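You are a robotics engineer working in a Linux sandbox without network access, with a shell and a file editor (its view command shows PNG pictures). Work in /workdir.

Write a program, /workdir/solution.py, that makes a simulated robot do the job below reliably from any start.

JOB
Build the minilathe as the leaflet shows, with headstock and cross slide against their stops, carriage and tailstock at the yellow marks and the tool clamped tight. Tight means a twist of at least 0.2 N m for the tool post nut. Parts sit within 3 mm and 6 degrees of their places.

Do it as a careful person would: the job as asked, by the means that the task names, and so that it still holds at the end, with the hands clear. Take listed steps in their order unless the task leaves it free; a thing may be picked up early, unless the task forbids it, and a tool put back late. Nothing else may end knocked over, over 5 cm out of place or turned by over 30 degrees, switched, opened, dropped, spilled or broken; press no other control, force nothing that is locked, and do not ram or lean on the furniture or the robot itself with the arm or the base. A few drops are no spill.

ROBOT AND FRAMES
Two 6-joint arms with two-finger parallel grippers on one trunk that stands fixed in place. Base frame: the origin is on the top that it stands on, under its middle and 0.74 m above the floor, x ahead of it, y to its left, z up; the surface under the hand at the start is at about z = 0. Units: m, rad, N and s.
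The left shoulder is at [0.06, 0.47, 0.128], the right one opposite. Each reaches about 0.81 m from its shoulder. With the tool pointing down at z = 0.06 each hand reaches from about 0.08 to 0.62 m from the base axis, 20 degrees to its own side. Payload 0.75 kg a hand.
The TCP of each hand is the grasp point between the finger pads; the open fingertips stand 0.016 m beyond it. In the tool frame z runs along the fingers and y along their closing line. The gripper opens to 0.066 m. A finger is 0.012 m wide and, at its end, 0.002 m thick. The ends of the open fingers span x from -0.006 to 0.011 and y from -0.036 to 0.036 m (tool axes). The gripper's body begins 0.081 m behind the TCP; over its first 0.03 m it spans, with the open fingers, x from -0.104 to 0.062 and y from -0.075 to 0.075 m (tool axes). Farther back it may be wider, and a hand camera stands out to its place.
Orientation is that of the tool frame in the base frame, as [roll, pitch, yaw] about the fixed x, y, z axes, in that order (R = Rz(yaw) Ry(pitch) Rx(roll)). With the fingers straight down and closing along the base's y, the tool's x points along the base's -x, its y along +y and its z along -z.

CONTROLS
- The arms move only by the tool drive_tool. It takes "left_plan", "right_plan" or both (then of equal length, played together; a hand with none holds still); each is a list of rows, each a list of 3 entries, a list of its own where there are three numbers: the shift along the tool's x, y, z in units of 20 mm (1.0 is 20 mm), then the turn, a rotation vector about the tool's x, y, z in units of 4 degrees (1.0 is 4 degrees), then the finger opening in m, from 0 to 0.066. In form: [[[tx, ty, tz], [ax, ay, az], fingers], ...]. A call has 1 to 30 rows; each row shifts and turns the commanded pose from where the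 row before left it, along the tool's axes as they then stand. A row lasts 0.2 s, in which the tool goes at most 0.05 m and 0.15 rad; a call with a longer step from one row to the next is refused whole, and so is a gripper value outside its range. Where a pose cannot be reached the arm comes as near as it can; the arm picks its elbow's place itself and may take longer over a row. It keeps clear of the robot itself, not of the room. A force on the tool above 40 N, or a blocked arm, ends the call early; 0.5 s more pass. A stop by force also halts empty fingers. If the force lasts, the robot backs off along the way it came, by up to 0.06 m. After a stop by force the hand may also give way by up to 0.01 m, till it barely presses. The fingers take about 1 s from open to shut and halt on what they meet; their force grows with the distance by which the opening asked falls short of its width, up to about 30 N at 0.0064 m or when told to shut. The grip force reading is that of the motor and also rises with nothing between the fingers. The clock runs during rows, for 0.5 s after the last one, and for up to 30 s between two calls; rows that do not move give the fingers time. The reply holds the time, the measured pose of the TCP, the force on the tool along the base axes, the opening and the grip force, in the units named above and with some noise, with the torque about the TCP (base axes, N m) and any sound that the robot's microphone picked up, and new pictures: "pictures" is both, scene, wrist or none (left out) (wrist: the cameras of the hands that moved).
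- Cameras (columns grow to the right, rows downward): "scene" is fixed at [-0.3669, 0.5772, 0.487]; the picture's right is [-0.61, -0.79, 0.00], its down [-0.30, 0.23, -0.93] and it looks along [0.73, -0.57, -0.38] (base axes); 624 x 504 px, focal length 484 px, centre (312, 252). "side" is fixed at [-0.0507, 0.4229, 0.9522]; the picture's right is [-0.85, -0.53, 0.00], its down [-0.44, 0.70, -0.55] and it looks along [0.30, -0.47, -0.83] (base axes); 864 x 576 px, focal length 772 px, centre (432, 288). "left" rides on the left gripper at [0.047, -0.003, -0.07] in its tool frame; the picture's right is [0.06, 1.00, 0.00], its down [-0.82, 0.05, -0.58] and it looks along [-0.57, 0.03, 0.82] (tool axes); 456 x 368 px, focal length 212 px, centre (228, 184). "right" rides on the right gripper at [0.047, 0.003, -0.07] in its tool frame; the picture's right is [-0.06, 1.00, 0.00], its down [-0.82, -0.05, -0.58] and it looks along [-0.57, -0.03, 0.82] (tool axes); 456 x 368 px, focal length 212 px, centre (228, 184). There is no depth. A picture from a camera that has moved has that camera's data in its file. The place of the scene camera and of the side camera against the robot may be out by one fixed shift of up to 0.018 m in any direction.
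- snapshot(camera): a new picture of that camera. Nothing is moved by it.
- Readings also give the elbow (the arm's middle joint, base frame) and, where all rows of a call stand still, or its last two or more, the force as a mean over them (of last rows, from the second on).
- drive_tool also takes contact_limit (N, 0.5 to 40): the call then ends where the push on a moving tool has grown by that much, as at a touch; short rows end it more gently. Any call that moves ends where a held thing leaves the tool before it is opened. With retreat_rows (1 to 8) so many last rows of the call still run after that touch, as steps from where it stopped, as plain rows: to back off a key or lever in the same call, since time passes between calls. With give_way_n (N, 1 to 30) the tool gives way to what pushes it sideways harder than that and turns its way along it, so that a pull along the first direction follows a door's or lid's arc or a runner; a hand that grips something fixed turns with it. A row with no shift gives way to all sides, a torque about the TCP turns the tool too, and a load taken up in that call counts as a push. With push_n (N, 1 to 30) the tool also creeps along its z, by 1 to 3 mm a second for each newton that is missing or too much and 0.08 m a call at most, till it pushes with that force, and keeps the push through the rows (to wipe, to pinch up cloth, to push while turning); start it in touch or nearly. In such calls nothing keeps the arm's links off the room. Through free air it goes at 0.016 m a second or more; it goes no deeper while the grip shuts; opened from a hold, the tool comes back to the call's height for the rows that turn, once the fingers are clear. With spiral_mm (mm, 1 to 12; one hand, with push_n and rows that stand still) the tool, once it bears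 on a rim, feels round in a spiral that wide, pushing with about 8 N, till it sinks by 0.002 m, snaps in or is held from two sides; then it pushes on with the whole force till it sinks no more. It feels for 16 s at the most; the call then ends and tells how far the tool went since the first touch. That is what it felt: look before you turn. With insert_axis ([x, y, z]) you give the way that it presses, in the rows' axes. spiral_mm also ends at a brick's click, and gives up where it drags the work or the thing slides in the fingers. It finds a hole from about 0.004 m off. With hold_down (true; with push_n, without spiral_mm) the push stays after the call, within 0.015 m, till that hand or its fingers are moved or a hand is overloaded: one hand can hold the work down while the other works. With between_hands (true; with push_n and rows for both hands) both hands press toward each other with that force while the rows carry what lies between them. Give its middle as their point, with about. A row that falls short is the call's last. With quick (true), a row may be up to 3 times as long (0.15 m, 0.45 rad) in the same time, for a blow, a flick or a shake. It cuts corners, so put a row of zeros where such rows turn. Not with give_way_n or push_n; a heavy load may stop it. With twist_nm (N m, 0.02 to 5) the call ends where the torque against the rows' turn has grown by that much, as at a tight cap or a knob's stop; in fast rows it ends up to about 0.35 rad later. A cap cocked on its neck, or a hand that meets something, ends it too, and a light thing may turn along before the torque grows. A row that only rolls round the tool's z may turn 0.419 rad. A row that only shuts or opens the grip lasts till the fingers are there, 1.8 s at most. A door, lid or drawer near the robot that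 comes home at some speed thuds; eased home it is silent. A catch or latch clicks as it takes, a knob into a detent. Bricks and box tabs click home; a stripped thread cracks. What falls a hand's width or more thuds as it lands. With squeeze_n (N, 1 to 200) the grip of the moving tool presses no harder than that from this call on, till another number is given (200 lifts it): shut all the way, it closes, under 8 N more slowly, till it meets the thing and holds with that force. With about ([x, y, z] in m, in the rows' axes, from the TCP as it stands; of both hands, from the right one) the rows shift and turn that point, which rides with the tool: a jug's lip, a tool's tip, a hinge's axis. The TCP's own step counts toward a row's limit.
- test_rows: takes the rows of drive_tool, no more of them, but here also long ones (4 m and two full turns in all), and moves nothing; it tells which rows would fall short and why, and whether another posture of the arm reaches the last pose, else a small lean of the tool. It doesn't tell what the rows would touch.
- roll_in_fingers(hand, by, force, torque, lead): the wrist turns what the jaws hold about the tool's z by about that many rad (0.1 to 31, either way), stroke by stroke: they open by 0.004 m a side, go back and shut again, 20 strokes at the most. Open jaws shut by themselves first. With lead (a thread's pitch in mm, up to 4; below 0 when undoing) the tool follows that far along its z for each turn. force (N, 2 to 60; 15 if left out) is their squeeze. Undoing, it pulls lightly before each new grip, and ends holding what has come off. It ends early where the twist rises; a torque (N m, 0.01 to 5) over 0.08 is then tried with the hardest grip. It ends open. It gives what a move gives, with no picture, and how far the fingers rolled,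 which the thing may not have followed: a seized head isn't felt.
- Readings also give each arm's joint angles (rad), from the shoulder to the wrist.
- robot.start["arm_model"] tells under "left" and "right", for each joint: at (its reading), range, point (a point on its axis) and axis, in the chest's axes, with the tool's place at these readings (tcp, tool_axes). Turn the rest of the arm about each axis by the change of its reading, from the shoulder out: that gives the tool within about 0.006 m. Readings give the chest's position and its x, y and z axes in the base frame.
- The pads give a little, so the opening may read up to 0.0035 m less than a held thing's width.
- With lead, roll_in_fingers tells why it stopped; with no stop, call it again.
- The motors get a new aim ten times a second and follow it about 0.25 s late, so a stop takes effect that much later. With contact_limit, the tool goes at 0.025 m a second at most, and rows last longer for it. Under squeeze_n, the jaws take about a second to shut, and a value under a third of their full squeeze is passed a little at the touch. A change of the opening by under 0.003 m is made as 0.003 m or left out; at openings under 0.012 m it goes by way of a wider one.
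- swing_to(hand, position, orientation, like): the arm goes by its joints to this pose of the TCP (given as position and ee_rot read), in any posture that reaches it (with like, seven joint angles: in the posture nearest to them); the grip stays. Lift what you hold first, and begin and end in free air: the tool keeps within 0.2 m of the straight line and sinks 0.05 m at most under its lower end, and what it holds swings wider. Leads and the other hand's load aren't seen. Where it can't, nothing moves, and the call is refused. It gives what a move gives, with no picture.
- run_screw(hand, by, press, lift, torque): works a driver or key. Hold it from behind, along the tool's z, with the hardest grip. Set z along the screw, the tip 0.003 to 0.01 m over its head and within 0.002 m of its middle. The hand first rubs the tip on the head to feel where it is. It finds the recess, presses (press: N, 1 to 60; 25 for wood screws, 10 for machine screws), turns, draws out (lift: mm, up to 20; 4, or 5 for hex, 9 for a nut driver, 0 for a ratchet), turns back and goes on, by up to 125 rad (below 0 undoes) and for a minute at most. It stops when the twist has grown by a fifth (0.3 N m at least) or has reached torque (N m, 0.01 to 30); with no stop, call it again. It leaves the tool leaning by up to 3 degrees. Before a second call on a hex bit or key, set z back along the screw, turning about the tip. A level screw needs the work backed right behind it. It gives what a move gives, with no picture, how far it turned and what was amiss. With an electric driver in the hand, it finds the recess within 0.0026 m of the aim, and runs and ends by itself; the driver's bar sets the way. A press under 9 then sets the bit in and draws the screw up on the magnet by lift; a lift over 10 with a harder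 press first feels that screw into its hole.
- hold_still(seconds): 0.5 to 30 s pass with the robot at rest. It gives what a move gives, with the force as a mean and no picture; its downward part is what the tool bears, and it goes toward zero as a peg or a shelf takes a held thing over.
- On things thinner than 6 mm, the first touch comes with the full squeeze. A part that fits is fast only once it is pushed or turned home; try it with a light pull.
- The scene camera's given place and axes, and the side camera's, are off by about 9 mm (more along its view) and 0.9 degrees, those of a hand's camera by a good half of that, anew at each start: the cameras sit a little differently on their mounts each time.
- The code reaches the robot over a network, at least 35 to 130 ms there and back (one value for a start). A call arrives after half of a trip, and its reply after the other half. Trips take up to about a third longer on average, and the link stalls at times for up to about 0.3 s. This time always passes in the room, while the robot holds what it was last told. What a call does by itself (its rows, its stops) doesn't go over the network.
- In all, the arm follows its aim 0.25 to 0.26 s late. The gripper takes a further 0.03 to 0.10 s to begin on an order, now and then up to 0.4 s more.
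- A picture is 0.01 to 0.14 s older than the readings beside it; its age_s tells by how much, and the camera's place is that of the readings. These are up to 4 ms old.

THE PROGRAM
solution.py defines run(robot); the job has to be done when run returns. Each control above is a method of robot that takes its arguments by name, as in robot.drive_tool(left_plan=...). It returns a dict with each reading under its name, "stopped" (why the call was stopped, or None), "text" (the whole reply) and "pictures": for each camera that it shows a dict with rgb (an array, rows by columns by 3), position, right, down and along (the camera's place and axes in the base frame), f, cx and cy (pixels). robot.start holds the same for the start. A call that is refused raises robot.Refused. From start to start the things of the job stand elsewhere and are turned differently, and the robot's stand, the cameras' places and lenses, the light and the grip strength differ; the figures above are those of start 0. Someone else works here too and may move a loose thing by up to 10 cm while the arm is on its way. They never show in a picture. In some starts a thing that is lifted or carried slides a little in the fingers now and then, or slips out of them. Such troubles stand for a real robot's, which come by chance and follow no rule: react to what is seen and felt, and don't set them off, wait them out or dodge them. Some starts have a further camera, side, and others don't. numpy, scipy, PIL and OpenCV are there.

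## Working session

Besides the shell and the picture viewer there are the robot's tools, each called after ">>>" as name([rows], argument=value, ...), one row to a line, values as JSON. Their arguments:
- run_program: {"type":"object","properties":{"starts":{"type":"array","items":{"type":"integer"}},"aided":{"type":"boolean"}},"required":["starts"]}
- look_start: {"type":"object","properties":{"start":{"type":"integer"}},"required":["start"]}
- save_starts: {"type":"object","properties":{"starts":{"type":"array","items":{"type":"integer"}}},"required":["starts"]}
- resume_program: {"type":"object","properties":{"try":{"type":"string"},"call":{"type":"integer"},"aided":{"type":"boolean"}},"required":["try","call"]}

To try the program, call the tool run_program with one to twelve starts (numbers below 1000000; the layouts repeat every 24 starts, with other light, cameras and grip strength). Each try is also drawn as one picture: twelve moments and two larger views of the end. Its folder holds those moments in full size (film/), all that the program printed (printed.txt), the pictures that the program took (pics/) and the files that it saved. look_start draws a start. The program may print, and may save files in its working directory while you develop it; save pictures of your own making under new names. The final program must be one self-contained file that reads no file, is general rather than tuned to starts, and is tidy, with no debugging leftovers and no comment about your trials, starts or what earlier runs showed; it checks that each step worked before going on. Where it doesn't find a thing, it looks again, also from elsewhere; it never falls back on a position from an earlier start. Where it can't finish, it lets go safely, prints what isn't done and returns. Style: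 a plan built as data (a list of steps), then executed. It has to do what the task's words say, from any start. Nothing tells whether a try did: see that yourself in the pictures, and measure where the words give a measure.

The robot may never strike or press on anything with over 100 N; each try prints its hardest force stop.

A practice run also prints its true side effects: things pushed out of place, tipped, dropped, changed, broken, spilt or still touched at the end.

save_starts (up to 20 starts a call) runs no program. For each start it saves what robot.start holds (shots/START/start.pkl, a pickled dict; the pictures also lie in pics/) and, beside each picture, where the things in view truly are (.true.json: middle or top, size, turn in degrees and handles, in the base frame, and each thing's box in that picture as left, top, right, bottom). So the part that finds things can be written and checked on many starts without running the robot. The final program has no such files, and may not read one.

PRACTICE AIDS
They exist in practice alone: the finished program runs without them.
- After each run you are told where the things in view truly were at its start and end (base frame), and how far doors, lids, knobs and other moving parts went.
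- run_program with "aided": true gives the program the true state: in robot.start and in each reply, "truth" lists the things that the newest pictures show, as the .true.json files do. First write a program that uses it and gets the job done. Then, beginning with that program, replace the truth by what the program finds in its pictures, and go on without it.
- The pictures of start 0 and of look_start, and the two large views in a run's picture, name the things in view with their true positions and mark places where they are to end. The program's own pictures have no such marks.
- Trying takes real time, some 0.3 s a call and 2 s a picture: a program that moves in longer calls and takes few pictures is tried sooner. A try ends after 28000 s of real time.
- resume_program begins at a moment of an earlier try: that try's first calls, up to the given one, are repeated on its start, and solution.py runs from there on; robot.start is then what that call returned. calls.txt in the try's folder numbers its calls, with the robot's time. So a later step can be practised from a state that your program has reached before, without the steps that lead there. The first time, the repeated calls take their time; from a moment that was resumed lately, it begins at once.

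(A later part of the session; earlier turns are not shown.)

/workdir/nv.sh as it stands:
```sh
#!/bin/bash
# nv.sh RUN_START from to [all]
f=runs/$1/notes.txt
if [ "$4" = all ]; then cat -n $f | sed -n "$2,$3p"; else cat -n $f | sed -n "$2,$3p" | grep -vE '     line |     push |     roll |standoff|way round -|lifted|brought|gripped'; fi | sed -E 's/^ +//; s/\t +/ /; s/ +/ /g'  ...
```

```bash
cd /workdir; W=135 ./nv.sh 032_start83 290 362 all; echo; W=135 ./nv.sh 032_start86 364 391 all
```

```text
290 1473 c524 p344 plan tailstock right cost 1.8 mark 0 w 46 tilt 15 15
291 1478 c525 p345 brought [-0.71 -1.67 -0.23 0.01 -0.38 -0.32] 0.94/279 slip [-0.08 -0.08 -0.05 0.07 -0.14 0.04]
292 1479 c526 p346 line 5.3 [-1.6 -1.53 11.16] 0.3 0.93/281 0.86/121
293 1481 c527 p347 line 5.6 [-0.98 -0.94 0.57] 0.4 0.92/282 0.87/139
294 1482 c528 p348 line 3.1 [-0.26 -0.25 -0.2 ] 0.4 0.92/282 0.86/142
295 1483 c529 p349 push 4.6 -> 60.9 [-0.05 -0.05 0.18] 0.3 0 bias [0. 0. 0.4] onto [0.04 0.01 0. ] 0.91/282 0.89/137
296 1485 c530 p350 push 1.5 -> 59.8 [-0.11 -0.11 0.49] 0.1 0 bias [0. 0. 0.4] onto [0.06 0.01 0. ] 0.91/281 0.88/134
297 1486 c531 p351 push 1.5 -> 58.7 [0.2 0.2 0.53] 0.1 0 bias [0.08 0.08 0.45] onto [ 0.1 -0.05 0. ] 0.90/281 0.86/134
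298 1487 c532 p352 push 7.1 -> 51.8 [0.22 0.22 0.43] 0.1 0 bias [0.14 0.13 0.45] onto [ 0.15 -0.03 0. ] 0.90/282 0.88/127
299 1489 c533 p353 push 20.8 -> 31.2 [-0.24 -0.23 0.57] 0.4 0 bias [-0.01 -0.01 0.49] onto [ 0.22 -0.13 0. ] 0.94/296 0.70/132
300 1491 c534 p354 push 31.2 -> 2.2 [-0.23 -0.22 0.43] 0.4 0 bias [-0.1 -0.1 0.47] onto [ 0.2 -0.05 0. ] 0.95/302 0.86/182
301 1492 c535 p355 push 2.2 -> 1.5 [-0.27 -0.26 0.48] 0.2 0 bias [-0.17 -0.16 0.47] onto [ 0.26 -0.04 0. ] 0.95/302 0.86/191
302 1494 c536 p356 push 1.5 -> 0.6 [-0.27 -0.26 0.61] 0.2 0 bias [-0.21 -0.2 0.53] onto [ 0.18 -0.05 0. ] 0.95/301 0.87/195
303 1501 c541 p358 released -0.3 [-0.2 -0.19 0.37] 0.6 0.96/243 home [0. 0. 0.]
304 1501 c541 p358 STEP centre
305 1501 c541 p358 plan centre right cost 15.3 shaft 0 w 16 tilt 21 21
306 1523 c544 p359 standoff right [ 2.57 -0.34 0.77 -1.47 0.05 -0.19] 0.78/57
307 1531 c550 p364 gripped [ 0.71 0.98 -0.27 -0.18 0.08 0.31] 0.74/66 width 14.6 15.8
308 1534 c552 p365 lifted [ 1.05 0.96 0.05 0.07 -0.46 -0.95] 0.63/31 trim [ 0. -0. -0.04 -0.01 -0.1 0. ]
309 1534 c552 p365 plan centre right cost 9.2 shaft 0 w 15 tilt 20 20
310 1541 c553 p366 brought [-1.47 -2.1 -0.75 -0.57 -0.9 -0.39] 0.82/36 slip [-0.16 0.38 0.05 -0.67 -0.18 0.21]
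311 1543 c554 p367 line 5.1 [-2.22 -2.24 10.12] 0.7 0.78/34 0.93/87
312 1544 c555 p368 line 5.4 [-2.55 -2.44 -2.21] 0.4 0.82/34 0.95/103
313 1546 c556 p369 line 3.4 [-0.05 -0.04 -0.89] 0.2 0.87/37 0.96/109
314 1547 c557 p370 line 1.9 [-0.64 -0.62 0.06] 0.1 0.85/37 0.95/99
315 1549 c558 p371 line 2.4 [ 0.39 0.38 -0.2 ] 0.1 0.84/36 0.96/106
316 1550 c559 p372 push 3.9 -> 29.2 [-0.15 -0.15 -0.1 ] 0.2 0 bias [0. 0. 0.] onto [ 0.11 -0.13 -0. ] 0.84/33 0.96/98
317 1552 c560 p373 push 1.9 -> 29.1 [-0.24 -0.23 0.03] 0.3 1 bias [ 0.16 0.16 -0.15] onto [ 0.1 -0.14 -0.01] 0.80/35 0.95/98
318 1554 c561 p374 push 2.5 -> 27.6 [-0.16 -0.15 -0.13] 0.2 0 bias [ 0.16 0.16 -0.15] onto [-0.02 0.05 -0. ] 0.79/30 0.95/99
319 1556 c562 p375 push 1.5 -> 27.2 [ 0.16 0.16 -0.14] 0.2 1 bias [0.16 0.15 0.34] onto [ 0.08 -0.07 0. ] 0.84/31 0.95/93
320 1558 c563 p376 push 2.5 -> 25.0 [0.2 0.19 0.44] 0.3 0 bias [0.18 0.16 0.38] onto [-0.04 -0. -0.01] 0.82/29 0.93/95
321 1560 c564 p377 push 8.7 -> 17.8 [-0.02 -0.02 0.43] 0.6 0 bias [0.1 0.09 0.4 ] onto [ 0.56 -0.39 -0.11] 0.79/28 0.93/123
322 1561 c565 p378 push 17.8 -> 3.5 [0.07 0.06 0.79] 0.5 0 bias [0.09 0.08 0.56] onto [ 0.99 -0.58 -0.12] 0.66/17 0.94/153
323 1563 c566 p379 push 3.5 -> 2.6 [0.05 0.04 0.88] 0.2 1 bias [0.07 0.06 0.68] onto [ 1.41 -0.98 -0.11] 0.72/17 0.93/156
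324 1566 c567 p380 push 2.5 -> 2.3 [-0.15 -0.16 1.04] 0.3 2 bias [-0.02 -0.02 0.83] onto [ 1.44 -1.04 -0.07] 0.70/16 0.92/124
325 1568 c568 p381 push 2.3 -> 2.2 [-0.22 -0.22 1.08] 0.2 3 bias [-0.1 -0.1 0.93] onto [ 1.59 -1.24 -0.05] 0.72/16 0.93/122
326 1573 c572 p382 released 0.5 [-0.07 -0.07 0.12] 0.4 0.69/27 home [-0.89 0.93 -0. ]
327 1573 c572 p382 STEP stop
328 1573 c572 p382 plan stop right cost 5.9 drop 0 w 46 tilt 30 30
329 1587 c575 p383 standoff right [ 2.41 -3.8 2.78 0.01 0.03 0.54] 0.96/102
330 1596 c582 p389 gripped [ 0.03 -0.19 0.72 0.13 -0.14 0.36] 0.90/126 width 44.8 45.6
331 1599 c584 p390 lifted [ 1.41 0.62 0.13 0.57 -0.06 0.37] 0.98/105 trim [ 0. 0.05 -0.06 0.06 -0.04 -0.13]
332 1599 c584 p390 plan stop right cost 2.1 drop 0 w 45 tilt 30 30
333 1604 c585 p391 brought [-3.03 -0.03 -1.22 -0.57 -0.43 -0.36] 0.68/109 slip [-0.02 -0.44 -0.11 0.94 -0.21 -0.11]
334 1606 c586 p392 top [-2.58 0.97 -0.34 0.04 -0.32 0.02] 0.63/110 0.75/288
335 1608 c587 p393 line 21.5 [-1.89 1.28 -0. ] 0.8 0.63/109 0.75/255
336	stop: the stop doesn't get before its opening
337 1610 c589 p394 STEP stop
338 1610 c589 p394 plan stop right cost 6.0 drop 0 w 45 tilt 31 31
339 1612 c590 p395 brought [-0. -0.47 -2.28 -0.09 -0.1 -0.17] 0.70/109 slip [-0.02 -0. 0.07 0.04 -0.14 -0.05]
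340 1614 c591 p396 line 13.8 [-1.29 -0.89 -0. ] 0.3 0.58/109 0.76/229
341 1615 c592 p397 line 4.4 [-0.75 -0.62 -0. ] 0.5 0.53/109 0.76/220
342 1616 c593 p398 line 1.6 [ 0.58 -0.29 0. ] 0.2 0.52/109 0.75/197
343 1618 c594 p398 followed stop [ 0.46 108.8 ] 0.70/100 [-3.7 4.06 -3.65 9.25 7.97 -1.6 ]
344 1618 c594 p399 push 3.1 -> 6.4 [-3.51 3.57 -0. ] 12.1 0 bias [-1.41 1.43 -0. ] onto [-0.09 -0.01 -0. ] 0.70/100 0.72/192
345 1621 c595 p400 lost stop 0.35/106
346	stop: the stop isn't where it was
347 1630 c600 p401 MISSED [('stop', inf)]
348 1649 c605 p404 STEP wheel
349 1649 c605 p404 plan wheel right cost 4.7 shaft 0 w 35 tilt 0 30
350 1660 c607 p405 standoff right [ 1.33 -4.41 2.56 2.53 -0.12 -0.16] 0.82/66
351 1668 c613 p410 gripped [ 0.98 -0.77 0.15 0.1 0.23 0.03] 0.83/90 width 33.8 35
352 1671 c615 p411 lifted [ 0.78 0.04 0.83 1.46 -0.22 0.24] 0.92/67 trim [-0.04 0. -0.06 -0.05 0.04 -0.11]
353 1671 c615 p411 plan wheel right cost 4.2 shaft 0 w 34 tilt 3 2
354 1676 c616 p412 brought [-2.92 -2.02 0.45 0.57 -0.77 -0.02] 0.74/65 slip [-0.04 0.11 -0.88 -0.96 -0.07 0.15]
355 1677 c617 p413 top [-4.1 -0.48 -0.31 0.38 -0.44 0.11] 0.74/63 0.88/50
356 1679 c618 p414 top [-2.12 -0.16 -0.39 0.36 -0.42 0.15] 0.76/62 0.89/47
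357 1680 c619 p415 line 7.4 [ 0.07 -0.08 10.31] 0.2 0.81/65 0.89/82
358 1682 c620 p416 line 6.2 [-0.08 0.09 -0.13] 0.2 0.86/70 0.90/109
359	Traceback (most recent call last):
360 File "solution.py", line 2941, in run_
361 build_on(rig)
362 ~~~~~~~~^^^^^

364 1470 c598 p418 plan stop right cost 4.6 drop 0 w 46 tilt 22 30
365 1478 c600 p419 standoff right [-10.35 -5.43 6.85 6.63 -3.09 13.37] 0.89/99
366 1488 c607 p425 gripped [ 0.09 0.02 0.7 -0.11 -0.08 -0.46] 0.94/130 width 44.8 45.6
367 1490 c609 p426 lifted [ 0.81 -0.25 0.58 -0.23 -0.51 -0.56] 0.96/101 trim [ 0. -0.11 0.01 -0.02 -0.03 0.09]
368 1490 c609 p426 plan stop right cost 2.1 drop 0 w 45 tilt 29 30
369 1500 c611 p427 brought [ 1.54 -1.4 0.81 -0.65 -0.65 -0.48] 0.58/101 slip [-0.04 -0.4 -0.28 0.37 -0.26 0.03]
370 1502 c612 p428 line 14.9 [1.8 0.15 0. ] 0.7 0.51/101 0.68/215
371 1504 c613 p428 followed stop [ 0.48 101.4 ] 0.74/92 [-0.22 6.11 -4.84 13.54 -0.36 -0.16]
372 1504 c613 p429 line 0.2 [0.32 6.59 0. ] 13.5 0.74/92 0.68/203
373	stop: the stop doesn't get before its opening
374 1508 c615 p430 STEP stop
375 1508 c615 p430 plan stop right cost 5.7 drop 0 w 45 tilt 17 17
376 1510 c616 p431 brought [ 0.49 -0.23 -0.16 -0.17 -0.05 -0.01] 0.70/96 slip [ 0.03 -0.07 0.1 -0.06 0.02 0.06]
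377 1511 c617 p432 line 15.3 [ 0.33 -1.61 -0. ] 0.3 0.68/95 0.60/160
378 1513 c618 p433 line 4.4 [-0.95 0.58 0. ] 0.3 0.64/95 0.55/149
379 1514 c619 p434 line 2.3 [ 0.27 -0.82 -0. ] 0.2 0.60/95 0.53/141
380 1516 c620 p435 line 1.8 [ 1.01 -0.38 -0. ] 0.4 0.61/95 0.53/142
381 1517 c621 p436 line 2.4 [0.75 0.32 0. ] 0.3 0.63/95 0.56/148
382 1518 c622 p437 push 3.9 -> 9.4 [-0.22 -0.41 -0. ] 0.7 0 bias [-0.09 -0.16 -0. ] onto [0. 0.1 0. ] 0.61/95 0.54/134
383 1520 c623 p438 push 5.5 -> 6.6 [0.96 0.79 0. ] 0.3 0 bias [0.33 0.22 0. ] onto [-0.04 0.1 0. ] 0.64/95 0.57/136
384 1521 c624 p439 push 7.4 -> 6.4 [1.73 1.21 0. ] 0.3 1 bias [0.89 0.61 0. ] onto [-0.08 -0.03 -0. ] 0.65/96 0.55/135
385 1524 c625 p440 push 2.5 -> 6.6 [2.44 1.24 0. ] 0.3 2 bias [1.51 0.86 0. ] onto [-0.16 0.12 0. ] 0.59/96 0.57/140
386 1526 c626 p441 push 2.5 -> 6.5 [2.78 1.13 0. ] 0.4 3 bias [2.02 0.97 0. ] onto [-0.26 0.19 0. ] 0.60/96 0.57/138
387 1529 c627 p442 push 2.5 -> 6.4 [3.18 1.16 0. ] 0.5 4 bias [2.48 1.05 0. ] onto [-0.25 0.22 0. ] 0.60/96 0.57/136
388 1534 c631 p443 lost stop 0.09/99
389	stop: the stop isn't where it was
390 1534 c631 p443 MISSED [('stop', inf)]
391	Traceback (most recent call last):
```

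```bash
cd /workdir; cat src/b_parts.py | sed -n 1,153p
```

```text
from src.a_geo import *  # dev


# ---------------------------------------------------------------- the kit, the room and the hand
# Each part has its origin on its underside, or on the face that leads onto its shaft.
# On the bed, x runs from the headstock to the open end and the yellow marks lie at negative y.

SIDES = (-1, 1)
SPINDLE_HEIGHT = 37.7


def pin(x, y, z, radius, height):
    return [rod("metal", "z", (z, z + height), radius, (x, y)),
            rod("metal", "z", (z + height, z + height + 2.5), (radius, 0.8), (x, y), edges=False)]


def bore(axis, face, radius, at=(0, 0)):
    return rod("hole", axis, (face - 0.05, face + 0.05), radius, at)


def tee_foot(axis, first, last):
    wide, narrow = (11, (-11.4, -5.3)), (8.3, (-11.4, -5.3))
    return [taper("metal", axis, (first + 3.5, last - 3.5), wide, wide),
            taper("metal", axis, (first, first + 3.5), narrow, wide), taper("metal", axis, (last - 3.5, last), wide, narrow),
            taper("metal", axis, (first + 2, last - 2), (5, (-5.3, 0)), (5, (-5.3, 0)), edges=False)]


def tee_slot(axis, along, half, bottom, top):
    sections = [(half, (bottom, top - 12.5))]
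    sections += [((side * inner, side * half), z) for side in SIDES
                 for inner, z in ((12, (top - 12.5, top - 4.3)), (5.6, (top - 4.3, top)))]
    return [taper("black", axis, along, section, section) for section in sections]


def housing(length, width, height, groove):
    return [box("black", length, width, (0, height)), box("hole", length - 0.1, width + 0.05, groove),
            *(box("metal", (side * length, side * (length + 2.6)), width, (0, height)) for side in SIDES)]


def disc_with_hub(radius, thickness, hub, hole):
    return Shape(rod("metal", "z", (hub, hub + thickness), radius), rod("metal", "z", (0, hub), 7.85),
                 bore("z", 0, hole), bore("z", hub + thickness, hole))


def tray(x, y, *blocks):
    """A board with blocks on it, each given by its middle, its half sizes and its top."""
    return Shape(box("wood", x, y, (0, 11.8)),
                 *(box("wood", (a - u, a + u), (b - v, b + v), (11.8, top), edges=False) for a, b, u, v, top in blocks))


SHAPES = {
    "bed": Shape(
        box("black", 155.7, 44.8, (2.3, 10)), *tee_slot("x", (-124.2, 135.9), 22.8, 10, 44),
        box("metal", (-127.7, -124.2), 22.8, (10, 51.8)), box("label", (-104, -39.9), (-39.4, -30.3), (10, 10.1)),
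        *(solid for side in SIDES for x, y in ((-136.8, 35.2), (144.3, 13.1)) for solid in pin(x, side * y, 10, 2.4, 9.3)),
        *(box("yellow", (x - 22, x + 22), y, z) for x in (6.1, 96.1)
          for y, z in (((-42, -29.8), (10, 10.1)), ((-22.9, -22.8), (29.7, 41))))),
    "headstock": Shape(
        *housing(22.2, 22.7, 55.5, (24.7, 30.5)), *tee_foot("x", -22.6, 22.6),
        rod("metal", "x", (24.8, 39.8), 5.9, (0, SPINDLE_HEIGHT)), rod("metal", "x", (-40.1, -24.8), 3.85, (0, SPINDLE_HEIGHT)),
        *pin(0, -12.1, 55.5, 2.6, 7.4), *pin(0, 12.1, 55.5, 2.6, 7.4)),
    "tailstock": Shape(
        *housing(19.2, 22.7, 55.5, (24.7, 30.5)), *tee_foot("x", -19.4, 19.4),
        rod("metal", "x", (21.8, 36.4), 2.85, (0, SPINDLE_HEIGHT)), bore("x", -21.8, 5.15, (0, SPINDLE_HEIGHT))),
    "motor": Shape(
        *housing(22.2, 21.8, 39.5, (16.6, 22.3)), rod("brass", "x", (-40.6, -30.5), 15.3, (0, 18.9)),
        box("label", 17.1, 10.1, (39.5, 39.6)), *(bore("z", 0, 3, (0, side * 12.1)) for side in SIDES)),
    "carriage": Shape(*tee_slot("y", (-39.7, 36.2), 21.85, 0, 15.7), box("metal", 21.85, (36.2, 39.7), (0, 21.7)),
                      *tee_foot("x", -21, 21)),
    "slide": Shape(
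        box("metal", 17.7, 49.7, (0, 9.7)), *tee_foot("y", -22, 49.5), rod("metal", "y", (-64.7, -49.7), 2.85, (0, 4.7)),
        *pin(0, -12, 9.7, 2.85, 27.3), *(box("metal", 17.7, (y - 1.2, y + 1.2), (9.7, 12.5)) for y in (-29, 5))),
    "guard": Shape(
        box("red", (-9.4, -7.4), 27.2, (0, 130.6)), box("red", (-9.4, 11), 27.2, (128.6, 130.6)),
        *(solid for side in SIDES for solid in (
            box("red", (-9.4, 11), (side * 25.2, side * 27.2), (0, 130.6)),
            box("red", 7.85, (side * 27.2, side * 42.5), (0, 7.7)), bore("z", 7.7, 3, (0, side * 35.1))))),
    "gear": disc_with_hub(22.7, 9.9, 4, 4),
    "wheel": disc_with_hub(17.6, 9.5, 5.8, 3.25),
    "chuck": Shape(rod("metal", "z", (0, 11.2), 23.8), rod("metal", "z", (11.2, 21.3), 23.85), bore("z", 0, 6.35),
                   rod("metal", "z", (21.3, 29), (19, 12), edges=False)),
    "centre": Shape(rod("metal", "z", (0, 28.9), 4.9), rod("metal", "z", (28.9, 41), 7.9), rod("metal", "z", (41, 53), (7.9, 0.4))),
    "post": Shape(*(box("blue", x, 14.9, (0, top)) for x, top in (
        ((-17.9, -14.6), 8.6), ((-14.6, -5.2), 3.7), ((-5.2, 7.3), 8.6), ((7.3, 17.9), 11.7))),
                  bore("z", 0, 3.2), bore("z", 8.6, 3.2)),
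    "tool": Shape(box("black", 3.8, (-26.9, 18.8), (0, 7.6)), taper("brass", "y", (18.8, 26.8), (3.8, (0, 7.6)), (1.6, (4, 7.6)))),
    "ring": Shape(rod("metal", "z", (0, 7.6), 15.9), bore("z", 0, 3.25), bore("z", 7.6, 3.25)),
    "nut": Shape(rod("black", "z", (4.6, 12.6), 12.7), rod("black", "z", (0, 4.6), 6.8), bore("z", 0, 2.9), bore("z", 12.6, 2.9)),
    "stop": Shape(box("red", 6.8, 22.8, (0, 41.6)), *(bore("z", 0, 3, (0, side * 13.1)) for side in SIDES)),
    "left tray": tray(120, 100, (-49, -45, 35, 4.5, 24), (-49, -79.5, 35, 4.5, 24)),
    "right tray": tray(120, 100, *((x, y, 4.5, 21, 24) for x, y in ((-56, 51), (-23, 51), (63, 50), (96, 50), (63, -54), (96, -54))),
                       (-83, -71, 2, 2, 22), (-57, -71, 2, 2, 22), (10, -66, 9, 4, 26), (10, -37, 4, 4, 19)),
    "back tray": tray(32, 125, *((x, 28, 2.7, 9.5, 18.5) for x in (-13, 13))),
    "leaflet": Shape(taper("paper", "z", (0, 287), ((0, 2), 211), ((128, 130), 211)),
                     taper("paper", "z", (0, 280), ((6, 195), 209), ((131, 195), 209), edges=False)),
}
# How each part can be gripped, best first: the closing line, the width, the middle of the gripped faces, and how far
# the fingertips may reach past that.
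PINCHES = {
    "headstock": [(Y, 45.4, (0, 0, 32), (9,)), (X, 49.6, (0, 0, 16), (9,)), (Y, 45.4, (13, 0, 44), (6,))],
    "tailstock": [(Y, 45.4, (0, 0, 32), (9,)), (X, 43.6, (0, 0, 18), (9,))],
    "motor": [(Y, 43.6, (-2, 0, 22), (9,)), (Z, 39.5, (-2, 0, 19.8), (9,))],
    "carriage": [(X, 43.7, (0, 0, 8), (5.5, 2)), (Z, 27.1, (0, 0, 2.2), (9,))],
    "slide": [(X, 35.4, (0, 8, 4.8), (3, 0.5)), (X, 35.4, (0, 24, 4.8), (3, 0.5)), (Y, 5.7, (0, -12, 26), (7,))],
    "guard": [(Y, 54.4, (0.8, 0, 105), (7, 3)), (Y, 54.4, (0.8, 0, 75), (7, 3))],
    "gear": [(Y, 42, (0, 0, 9.7), (8, 3))],
    "wheel": [(Y, 35, (0, 0, 10.5), (8, 3))],
    "chuck": [(Y, 47, (0, 0, 12), (8, 3))],
    "centre": [(Y, 15.8, (0, 0, 35.5), (6, 3))],
    "post": [(Y, 29.8, (2, 0, 5), (3, 0.5)), (X, 35.8, (0, 0, 4.5), (2.7, 0.5))],
    "tool": [(X, 7.6, (0, -21.5, 3.8), (3, 1.5)), (Z, 7.6, (0, -10, 3.8), (2,))],
    "ring": [(Y, 31.8, (0, 0, 3.8), (7, 2.2))],
    "nut": [(Y, 25.4, (0, 0, 8.6), (6.5, 2.2))],
    "stop": [(Y, 45.6, (0, 0, 25), (8, 2)), (X, 13.6, (0, 0, 28), (6,)), (Z, 41.6, (0, 0, 20.8), (4.5, 1))],
}
# The axes that may point up when a part is set down on the table, best first.
RESTS = {
    "headstock": [Z, Y, -Y], "tailstock": [Z, X, Y, -Y], "motor": [Z, -X, Y, -Y], "carriage": [Z, -Y], "slide": [Z],
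    "guard": [Z, X], "gear": [X, -Z], "wheel": [X, -Z], "chuck": [X, Z], "centre": [X], "post": [Z, -X, Y, -Y],
    "tool": [Z, X, -X], "ring": [Z], "nut": [Z, X], "stop": [Z, X, -X, Y, -Y],
}
# The weights of the heavier parts, N.
WEIGHTS = {"headstock": 2.5, "motor": 2.3, "tailstock": 2.2, "chuck": 1.2, "slide": 0.8, "carriage": 0.5, "guard": 0.5}
# Where the trays' cradles hold their parts.
CRADLES = {
    "left tray": [("guard", shift(62.9, 61.3, 11.8) @ turn(Z, -90)), ("gear", shift(-50, 52, 32.7) @ turn(X, -90)),
                  ("chuck", shift(-8, 12.7, 34.9) @ turn(X, 90)), ("wheel", shift(-77.5, 0, 28.9) @ turn(Y, -90))],
    "right tray": [("centre", shift(10, -71.6, 27.4) @ turn(X, -90)), ("wheel", shift(-80, -4.2, 28.9) @ turn(X, 90))],
    "back tray": [("tool", shift(0.2, 28.1, 18.7) @ turn(Z, -90))],
}
# What has to be kept clear of: the walls and the other kit from the room's corner, an arm's foot, the wider space round
# it that its hand may not enter, and the robot's post.
ROOM = Shape(box("wall", (-1100, 60), (-60, 0), (0, 900)), box("wall", (0, 60), (0, 1700), (0, 900)),
             box("unknown", (-510, -270), (968, 1400), (0, 65)),
             taper("unknown", "z", (0, 300), ((-200, 0), (1020, 1500)), ((-70, 0), (1020, 1500))))
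ARM_FOOT = Shape(rod("unknown", "z", (0, 22), 108), rod("unknown", "z", (22, 150), 62), box("unknown", (-200, -40), 60, (0, 70)))
OWN_FOOT = Shape(rod("unknown", "z", (0, 80), 120), rod("unknown", "z", (80, 120), (120, 62)), rod("unknown", "z", (120, 175), 62))
TRUNK = Shape(rod("unknown", "z", (0, 125), 54), taper("unknown", "z", (125, 900), (30, 30), ((-290, -230), 30)))


def fingers(opening):
    """In the tool's frame: the blades of both fingers, their knuckles and their roots."""
    def across(side, inner, outer):
        return side * (opening / 2 + inner), side * (opening / 2 + outer)

    return [*(taper("finger", "z", (-53, 16), ((-23.6, 22.8), across(side, 5.45, 30.3)), ((-1.4, 8.3), across(side, 0, 2.15)))
              for side in SIDES),
            *(box("finger", (-23.6, 23.5), across(side, 12, 31), (-53, -41), edges=False) for side in SIDES),
            *(box("finger", (-23.6, 22.8), across(side, 5.45, 30.3), (-79, -53), edges=False) for side in SIDES)]


HAND = [box("finger", (-28, 22), 75, (-111, -79)), box("finger", (-104, -58), 23, (-140, -88)),
        box("finger", (-62, -20), 18, (-135, -105)), box("finger", (20, 62), 11, (-92, -68)), box("finger", 28, 28, (-200, -106))]
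```

```bash
cd /workdir; wc -l src/*; cat src/k_build.py
```

```text
   232 src/a_geo.py
   153 src/b_parts.py
   206 src/c_vis.py
   147 src/d_arm.py
   125 src/e_calib.py
   334 src/f_find.py
   130 src/g_world.py
   364 src/h_plan.py
   179 src/i_steps.py
   307 src/j_rig.py
   348 src/k_build.py
   343 src/l_job.py
  2868 total
from src.j_rig import *  # dev


# ---------------------------------------------------------------- handling parts

HOVER, CAPTURE, BLOCKED, GREATEST_SHOVE, GREATEST_PULL, DRAG_LIFT = 0.4, 0.45, 4.5, 14, 22, 9
WRIST_TURN, WRIST_FRICTION, SNUG, TIGHT, FREE_TURNS = 160 * DEG, 0.06, 0.14, 0.2, 5.6
# The distances from a grip at which the hand stops for a look, and how far off it may be at each.
STAGES = ((STAND_OFF, 4), (20, 3), (6, 2.5), (0, 1))
WIGGLE = np.array([(np.cos(angle), np.sin(angle)) for angle in np.arange(7) * 60 * DEG] + [(0, 0)])
DISC = np.array([spot for spot in 4 * even_points(260) - 2 if norm(spot) < 2])


class Lost(Trouble):
    """Things aren't seen where they should be."""

    def __init__(self, *things):
        super().__init__(f"the {things[0].name} isn't where it was")
        for thing in things:
            thing.missed = LOST


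class Hands(Rig):
    """Takes, carries, sets down and mounts parts, by short moves with a look after each."""

    def __init__(self, robot):
        super().__init__(robot)
        self.grips_taken, self.tight = [], False

    def expect(self, *things):
        """Makes sure that the last picture doesn't speak against some things' poses; a held one may have slid."""
        for thing in things:
            held = isinstance(thing.carrier, Arm)
            if self.doubt(thing, 0.45) > 4 and held and self.world.follow(self.picture, thing, 3, is_possible):
                self.note("  slid", thing.name, self.s(thing))  # dev
                self.see(self.picture)
            if self.doubt(thing, 0.45) > 4:
                self.note("  lost", thing.name, self.s(thing))  # dev
                raise Lost(thing)

    def plan(self, part, sources, targets):
        """The next move that brings a part toward a target, or None. If it's held, its grip or the one meant is kept."""
        arm, holdings = part.carrier, [None]
        if isinstance(arm, Arm):
            holdings = [(arm, Grip(inv(part.T) @ arm.tool(), arm.width)), (arm, self.grips_taken[-1])]
        moves = (plan_move(self.arms, part, sources, targets, self.obstacles(part), self.picture, held) for held in holdings)
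        return next(filter(None, moves), None)

    def reach_for(self, arm, part, grip, spare):
        """Goes to where the hand has a part before it, with room for each finger."""
        self.open_to(arm, grip.width + 2 * spare)
        self.go(arm, arm.solve(part.T @ grip.T @ shift(0, 0, -STAND_OFF)))
        self.expect(part)

    def take(self, move, part):
        """Goes to a part and grips it."""
        arm, source = move.arm, move.source
        self.world.put(part, source.askew.T if source.askew else source.path[-1], part.play, part.carrier)
        aimed = Grip(inv(part.T) @ source.path[-1] @ move.grip.T, move.grip.width)
        self.tag = "take " + part.name  # dev
        self.reach_for(arm, part, aimed, source.gap)
        self.note("  standoff", arm.name, gap(part.T @ aimed.T @ shift(0, 0, -STAND_OFF), arm.tool()) / six(1, 1), self.s(part))  # dev
        self.hand_over(arm, part, move.grip, self.close_in(arm, part, aimed))

    def close_in(self, arm, part, grip, stages=STAGES):
        """Brings the open fingers round a part, stage by stage, and shuts them. Returns their offset from the grip."""
        def offset(back=0):
            return gap(shift(0, 0, -back), inv(part.T @ grip.T) @ arm.tool())

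        opening = arm.fingers
        try:
            for (back, within), _ in product(stages, range(3)):
                if norm(offset(back)[:3]) > within:
                    self.stir(part, 0.1, handled=True)
                    self.shift_to(arm, part.T @ grip.T @ shift(0, 0, -back))
                    self.expect(part)
                if norm(offset(back)[:3]) > within + 3:
                    self.note("  off", back, offset(back) / six(1, 1))  # dev
                    raise Trouble(f"the fingers don't get round the {part.name}")
            self.set_fingers(arm, 0)
            self.note("  gripped", offset() / six(1, 1), self.s(part), "width", round(arm.width, 1), grip.width)  # dev
            if not -3.5 < arm.width - grip.width < 2:
                self.set_fingers(arm, opening)
                raise Lost(part)
        except Trouble:
            self.shift_to(arm, arm.tool() @ shift(0, 0, -STAND_OFF))
            raise
        return offset()

    def hand_over(self, arm, part, grip, offset):
        """Enters a part as held; the fingers have taken up some of their offset from the grip."""
        held = stepped(grip.T, offset * (1, 0, 1, 0, 1, 0))
        self.world.put(part, arm.tool() @ inv(held), play_in_hand(held), arm)
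        self.grips_taken.append(grip)

    def drag(self, move, bed):
        """Grips the bed and draws it over the table, easing its weight and pulling the harder the more it lags.

        The pads creep along it meanwhile, so each picture is searched for how far it has really come.
        """
        arm, pull, length = move.arm, GREATEST_PULL / 2, 4
        self.tag = "drag"  # dev
        self.reach_for(arm, bed, move.grip, PICK_GAP)
        self.close_in(arm, bed, move.grip)
        try:
            for _ in range(3 * len(move.target.path) + 6):
                start = apply(arm.tool(), FINGERTIP)
                at, _, height = apply(inv(bed.T), start)
                lefts = apply(move.target.path, at * X) - apply(bed.T, at * X)
                if norm(lefts[-1]) < 4 or abs(at) > 120 or height > 36:
                    break
                left = lefts[min(norm(lefts).argmin() + 1, len(lefts) - 1)]
                way, length = unit(left), min(norm(left), length)
                grip = moved(move.grip.T, (at, 0, height) - apply(move.grip.T, FINGERTIP))
                self.shift_to(arm, dragged(bed.T, at, length * way) @ grip, look=False, learn=0,
                              push=pull * way + DRAG_LIFT * Z, about=FINGERTIP)
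                gain = (apply(arm.tool(), FINGERTIP) - start) * (1, 1, 0)
                self.world.put(bed, dragged(bed.T, at, gain), LEVEL)
                self.look(arm)
                self.measure(bed, bed.T @ pose(np.outer(np.arange(-16, 17, 2), X)), [self.picture])
                self.note("    drag", length * way, gain, "pull", round(pull, 1), "at", round(at, 1), round(height, 1), "force", self.last["force"], bed.T[:2, 3], round(np.arctan2(bed.T[1, 0], bed.T[0, 0]) / DEG, 1), self.s(bed), round(arm.width, 1))  # dev
                self.expect(bed)
                pull = np.clip(pull + 3 - 4 * min(gain @ way / length, 1.5), 4, GREATEST_PULL)
                length = np.clip(gain @ way + 3, 4, DRAG_STRIDE)
        finally:
            self.drive(arm, [arm.q], look=False, learn=0)
            self.set_fingers(arm, OPEN)
            self.world.loosen(bed, 2)
            self.draw_back(arm, bed)
        self.measure(bed, bed.T @ pose(np.outer(np.arange(-60, 61, 2), X)), self.views(bed.middle, 170, 2))

    def carry(self, arm, T, **options):
        """Moves the held part straight to a nearby pose."""
        part = self.held(arm)
        self.shift_to(arm, T @ inv(arm.eye() @ part.local), **options)
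        self.expect(part)

    def lift(self, arm):
        part = self.held(arm)
        start, arm.load, trim = part.T, WEIGHTS.get(part.name, 0.3), arm.trim
        for height in (LIFT / 3, LIFT):
            self.world.loosen(part, 0.7)
            self.carry(arm, moved(start, height * Z), look=height == LIFT, learn=0.4 * (height == LIFT))
        self.note("  lifted", gap(moved(start, height * Z), part.T) / six(1, 1), self.s(part), "trim", (arm.trim - trim) / DEG)  # dev

    def bring(self, arm, T):
        """Takes the held part round the things to a pose."""
        part = self.held(arm)
        before = part.local  # dev
        self.world.loosen(part, 0.3)
        self.go(arm, arm.solve(T @ inv(arm.eye() @ part.local)))
        self.expect(part)
        self.note("  brought", gap(T, part.T) / six(1, 1), self.s(part), "slip", gap(before, part.local) / six(1, 1))  # dev

    def let_go(self, arm, T, part_play, carrier=None):
        """Releases the held part, which is to stay at a pose, draws the hand back and sees that it has."""
        part, width = self.held(arm), arm.width
        arm.load = 0
        self.drive(arm, [arm.q], look=False, learn=0)
        self.world.put(part, T, part_play, carrier)
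        postures = arm.solve(arm.tool() @ pose(np.outer((0, 0.3, 0.6, 1), -STAND_OFF * Z)))
        spares = [spare for spare in (8, 5) if arm_room(arm, postures, min(width + 2 * spare, OPEN), self.obstacles(part)).min() > 2]
        self.set_fingers(arm, width + 2 * max(spares + [RELEASE_GAP]))
        self.draw_back(arm, part)

    def draw_back(self, arm, part):
        start = arm.tool()
        self.stir(part, 0.6, handled=True)
        for back in (12, STAND_OFF):
            self.shift_to(arm, start @ shift(0, 0, -back), look=back == STAND_OFF)
        self.expect(part)
        self.get_clear(arm)

    def set_down(self, arm, place):
        part, rest = self.held(arm), place.path[-1]
        self.tag = "set down " + part.name  # dev
        self.bring(arm, place.path[0])
        for height in (14, 5):
            self.carry(arm, moved(rest, height * Z))
        for _ in range(4):
            before = part.T[2, 3]
            self.carry(arm, moved(rest, (before - rest[2, 3] - 2.5) * Z), learn=0)
            if part.T[2, 3] > before - 1 or part.T[2, 3] < rest[2, 3] - 2:
                break
        self.note("  down", gap(rest, part.T) / six(1, 1))  # dev
        self.let_go(arm, part.T, LYING)
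        self.note("  lies", gap(rest, part.T) / six(1, 1), self.s(part))  # dev

    def put_away(self, arm):
        """Sets the held part down wherever it will lie, as it's held."""
        part = self.held(arm)
        for ups in (RESTS[part.name], [X, Y, Z, -X, -Y, -Z], [part.T[2, :3]]):
            move = self.plan(part, [Place(part.T[None], 0, kind="slot")], rests(part, self.obstacles(part), ups))
            if move:
                return self.set_down(arm, move.target)
        raise Trouble(f"there's no place for the {part.name}")

    def line_up(self, arm, step, onto):
        """Brings the held part along the step's approach to just before the opening."""
        def stage(short, share):
            return moved(step.pose_at(part, onto, step.depth + short), hover + share * onto.T[:3, :3] @ step.approach)

        part, hover = self.held(arm), HOVER * Z * step.slides
        for _ in range(3):
            if norm(gap(part.T, stage(LINE_UP, 1))[:3]) > (1.3 if step.approach[2] < LIFT else 3.3):
                self.carry(arm, stage(LINE_UP, 1))
                self.note("    top", gap(stage(LINE_UP, 1), part.T) / six(1, 1), self.s(part, onto))  # dev
        for short, share in [(LINE_UP, 0.35), (LINE_UP, 0)] + [(2, 0)] * 3:
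            self.stir(onto, 0.1)
            self.carry(arm, stage(short, share))
            self.expect(onto)
            now, aside, angle = step.errors(part, onto)
            self.note("    line", round(now - step.depth, 1), aside - hover, round(angle / DEG, 1), self.s(part, onto))  # dev
            if norm(gap(part.T, stage(short, share))[:3]) > BLOCKED:
                self.carry(arm, stage(LINE_UP, 1))
                raise Trouble(f"the {part.name} doesn't get before its opening")
            if short < LINE_UP and norm(aside - hover) < 0.7 and angle < 1 * DEG:
                break

    def push_in(self, arm, step, onto, end):
        """Moves the held part along its way till it's a distance short of its seat. Returns whether it got there.

        Each time that it's blocked before the opening, the opening is sought where it's then likeliest to be. Once it's
        in, it steers what it's mounted on back to its place.
        """
        part, stalls, origin = self.held(arm), 0, onto.T
        way = origin[:3, :3] @ step.way
        across = np.linalg.svd(way[None])[2][1:]
        bias = HOVER * Z * step.slides
        guesses, odds = bias + DISC @ across, np.exp(-norm(DISC) / 0.45)
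        firm = step.backed and step.kind != "mark" and end == 0
        for _ in range(32):
            short = step.errors(part, onto)[0]
            inside = step.depth - short
            home = way_home(onto) * (inside > 3 and end < step.depth)
            homing = max(home @ way - (0.4 if firm else 1), 0) * (end == 0)
            left = short - end + homing
            if abs(left) < (6 if end > 20 else 0.4 if firm else 0.7) + 0.7 * min(stalls, 1 if step.backed else 3):
                return True
            if stalls > (3 if inside > 2 else 8) or norm(gap(origin, onto.T)[:3]) > GREATEST_SHOVE:
                break
            longest = 2.5 if stalls else max(1.5 - inside, 1.5) if inside < 2 else min(1 + 2 * inside, 40)
            stride = np.clip(left + 0.8 * firm, -12, longest)
            aim = moved(step.pose_at(part, onto, short - stride), bias + np.clip(across @ home, -2, 2) @ across)
            tool, before = aim @ inv(arm.eye() @ part.local), apply(part.T, step.lead)
            self.stir(onto, 0.3)
            self.world.loosen(part, 0.15)
            if stalls:
                wiggle = 0.7 * WIGGLE @ across - 0.6 * np.outer(np.linspace(stride, 0, len(WIGGLE)), way)
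                self.drive(arm, arm.solve(moved(tool, wiggle)), learn=0, about=apply(inv(tool) @ part.T, step.lead),
                           push=way * np.sign(stride) * min(stalls, 4) * step.backed)
            else:
                self.shift_to(arm, tool, learn=0)
            self.expect(part, onto)
            now, aside, angle = step.errors(part, onto)
            gain = (apply(part.T, step.lead) - before) @ way if (firm or homing) and now < 2 else short - now
            stalls = stalls + 1 if gain / stride < 0.3 and (now < step.depth + 1.5 or abs(stride) > 2.4) else 0
            if now < step.depth - 2:
                bias = 0.6 * bias + 0.4 * aside
            elif stalls:
                odds = odds * (1 - 0.8 * np.exp(-0.5 * (norm(guesses - aside) / CAPTURE) ** 2))
                bias = guesses[(np.exp(-0.5 * (norm(guesses[:, None] - guesses) / CAPTURE) ** 2) @ odds).argmax()]
            self.note("    push", round(stride, 1), "->", round(now, 1), aside, round(angle / DEG, 1), stalls, "bias", bias, "onto", gap(origin, onto.T)[:3], self.s(part, onto))  # dev
        return False

    def withdraw(self, arm, step, onto):
        """Takes the held part back out into free air."""
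        self.push_in(arm, step, onto, step.depth + LINE_UP)
        self.carry(arm, moved(self.held(arm).T, onto.T[:3, :3] @ step.approach))

    def mount(self, move, step, onto):
        """Puts the held part onto its seat, or as far toward it as the move goes."""
        arm, part = move.arm, self.held(move.arm)
        self.tag = "mount " + part.name  # dev
        if not step.has_entered(part, onto):
            self.bring(arm, move.target.path[0])
            self.expect(onto)
            self.line_up(arm, step, onto)
        end = min(step.depth - 2.5, step.errors(part, onto)[0]) if step.kind == "screw" else move.target.short
        if not self.push_in(arm, step, onto, end) and not step.has_entered(part, onto, step.hold):
            self.withdraw(arm, step, onto)
            raise Trouble(f"the {part.name} doesn't go in")
        if step.kind == "screw" and not self.tight:
            self.screw(arm, step, onto)
        if step.handle:
            self.steer_home(arm, onto)
        self.let_go(arm, step.pose_at(part, onto, step.errors(part, onto)[0]), step.play, onto)
        now, aside, angle = step.errors(part, onto)  # dev
        self.note("  released", round(now, 1), aside, round(angle / DEG, 1), self.s(part), "home", way_home(onto))  # dev

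    def steer_home(self, arm, onto):
        """By the part that is held on them, draws the parts under it to their places, leading them the more they lag."""
        lead = np.zeros(3)
        for _ in range(4):
            if norm(way_home(onto)) > 0.9:
                self.stir(onto, 0.5)
                self.carry(arm, moved(self.held(arm).T, way_home(onto) + lead), learn=0)
                lead = np.clip(lead + way_home(onto), -3.5, 3.5)
                self.note("    steered", way_home(onto))  # dev

    def stroke(self, arm, free, snug):
        """Turns the held nut by an angle that is free, then bit by bit till it comes snug, or if it is, till the pads slip.

        The stroke also ends with the wrist's range or the grip. Returns the greatest twist.
        """
        twists, width = [0], arm.width
        with suppress(Trouble):
            for _ in range(9 if snug else 17):
                angle = min(5 * DEG if snug else max(free, 20 * DEG), WRIST_TURN - arm.q[5])
                if angle < 3 * DEG or arm.width < width - 2 or twists[-1] > (2 * TIGHT if snug else SNUG):
                    break
                self.roll(arm, angle, look=False)
                twists, free = twists + [arm.twist], free - angle
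                if max(twists) > TIGHT and twists[-1] < max(twists) - 0.12:
                    break
        self.note("   stroke", "snug" * bool(snug), round(arm.q[5] / DEG), np.array(twists[1:]), round(width, 1), round(arm.width, 1))  # dev
        return max(twists)

    def grip_afresh(self, arm, step, onto, snug):
        """Lets go of the nut, turns the wrist back and grips the nut again: on the wrist's axis, or if snug, mid-pad."""
        nut = self.held(arm)
        grip = min(grips(nut.name), key=lambda grip: grip.T[2, 2] + grip.cost)
        grip = Grip(grip.T @ shift(-PAD_MIDDLE * snug), grip.width)
        self.world.put(nut, step.pose_at(nut, onto, step.errors(nut, onto)[0]), step.play, onto)
        self.set_fingers(arm, grip.width + 3 * PICK_GAP)
        self.stir(nut, 0.6, handled=True)
        self.roll(arm, (min(arm.q[5], WRIST_TURN - 55 * DEG) if snug else -WRIST_TURN) - arm.q[5])
        turned = Thing(nut.name, nut.shape, arm.tool() @ inv(grip.T))
        self.world.put(nut, step.pose_at(turned, onto, step.errors(nut, onto)[0]), step.play, onto)
        self.note("    short", round(step.errors(nut, onto)[0], 1), "hand", gap(nut.T @ grip.T, arm.tool())[:3], "home", way_home(onto)[:2], self.s(nut, onto))  # dev
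        self.hand_over(arm, nut, grip, self.close_in(arm, nut, grip, STAGES[-1:]))

    def screw(self, arm, step, onto):
        """Turns the held nut down, stroke by stroke, till the twist shows it tight with something to spare."""
        arm.load, snug, twists = 0, False, np.zeros(0)
        free = 360 * DEG * min(step.errors(self.held(arm), onto)[0] - 2, FREE_TURNS)
        for _ in range(18):
            self.checkpoint(step)  # dev
            start = arm.q[5]
            twists = np.r_[twists, self.stroke(arm, free, snug)]
            free, snug = free - (arm.q[5] - start), bool(twists[-1] > SNUG or twists.max() > TIGHT)
            net = twists - WRIST_FRICTION
            self.tight = net.max() > TIGHT
            self.grip_afresh(arm, step, onto, snug)
            if net.max() > 1.6 * TIGHT or (net > 1.2 * TIGHT).sum() > 1 or (twists > SNUG).sum() > 5:
                break
            if norm(way_home(onto)) > 4:
                self.steer_home(arm, onto)
```

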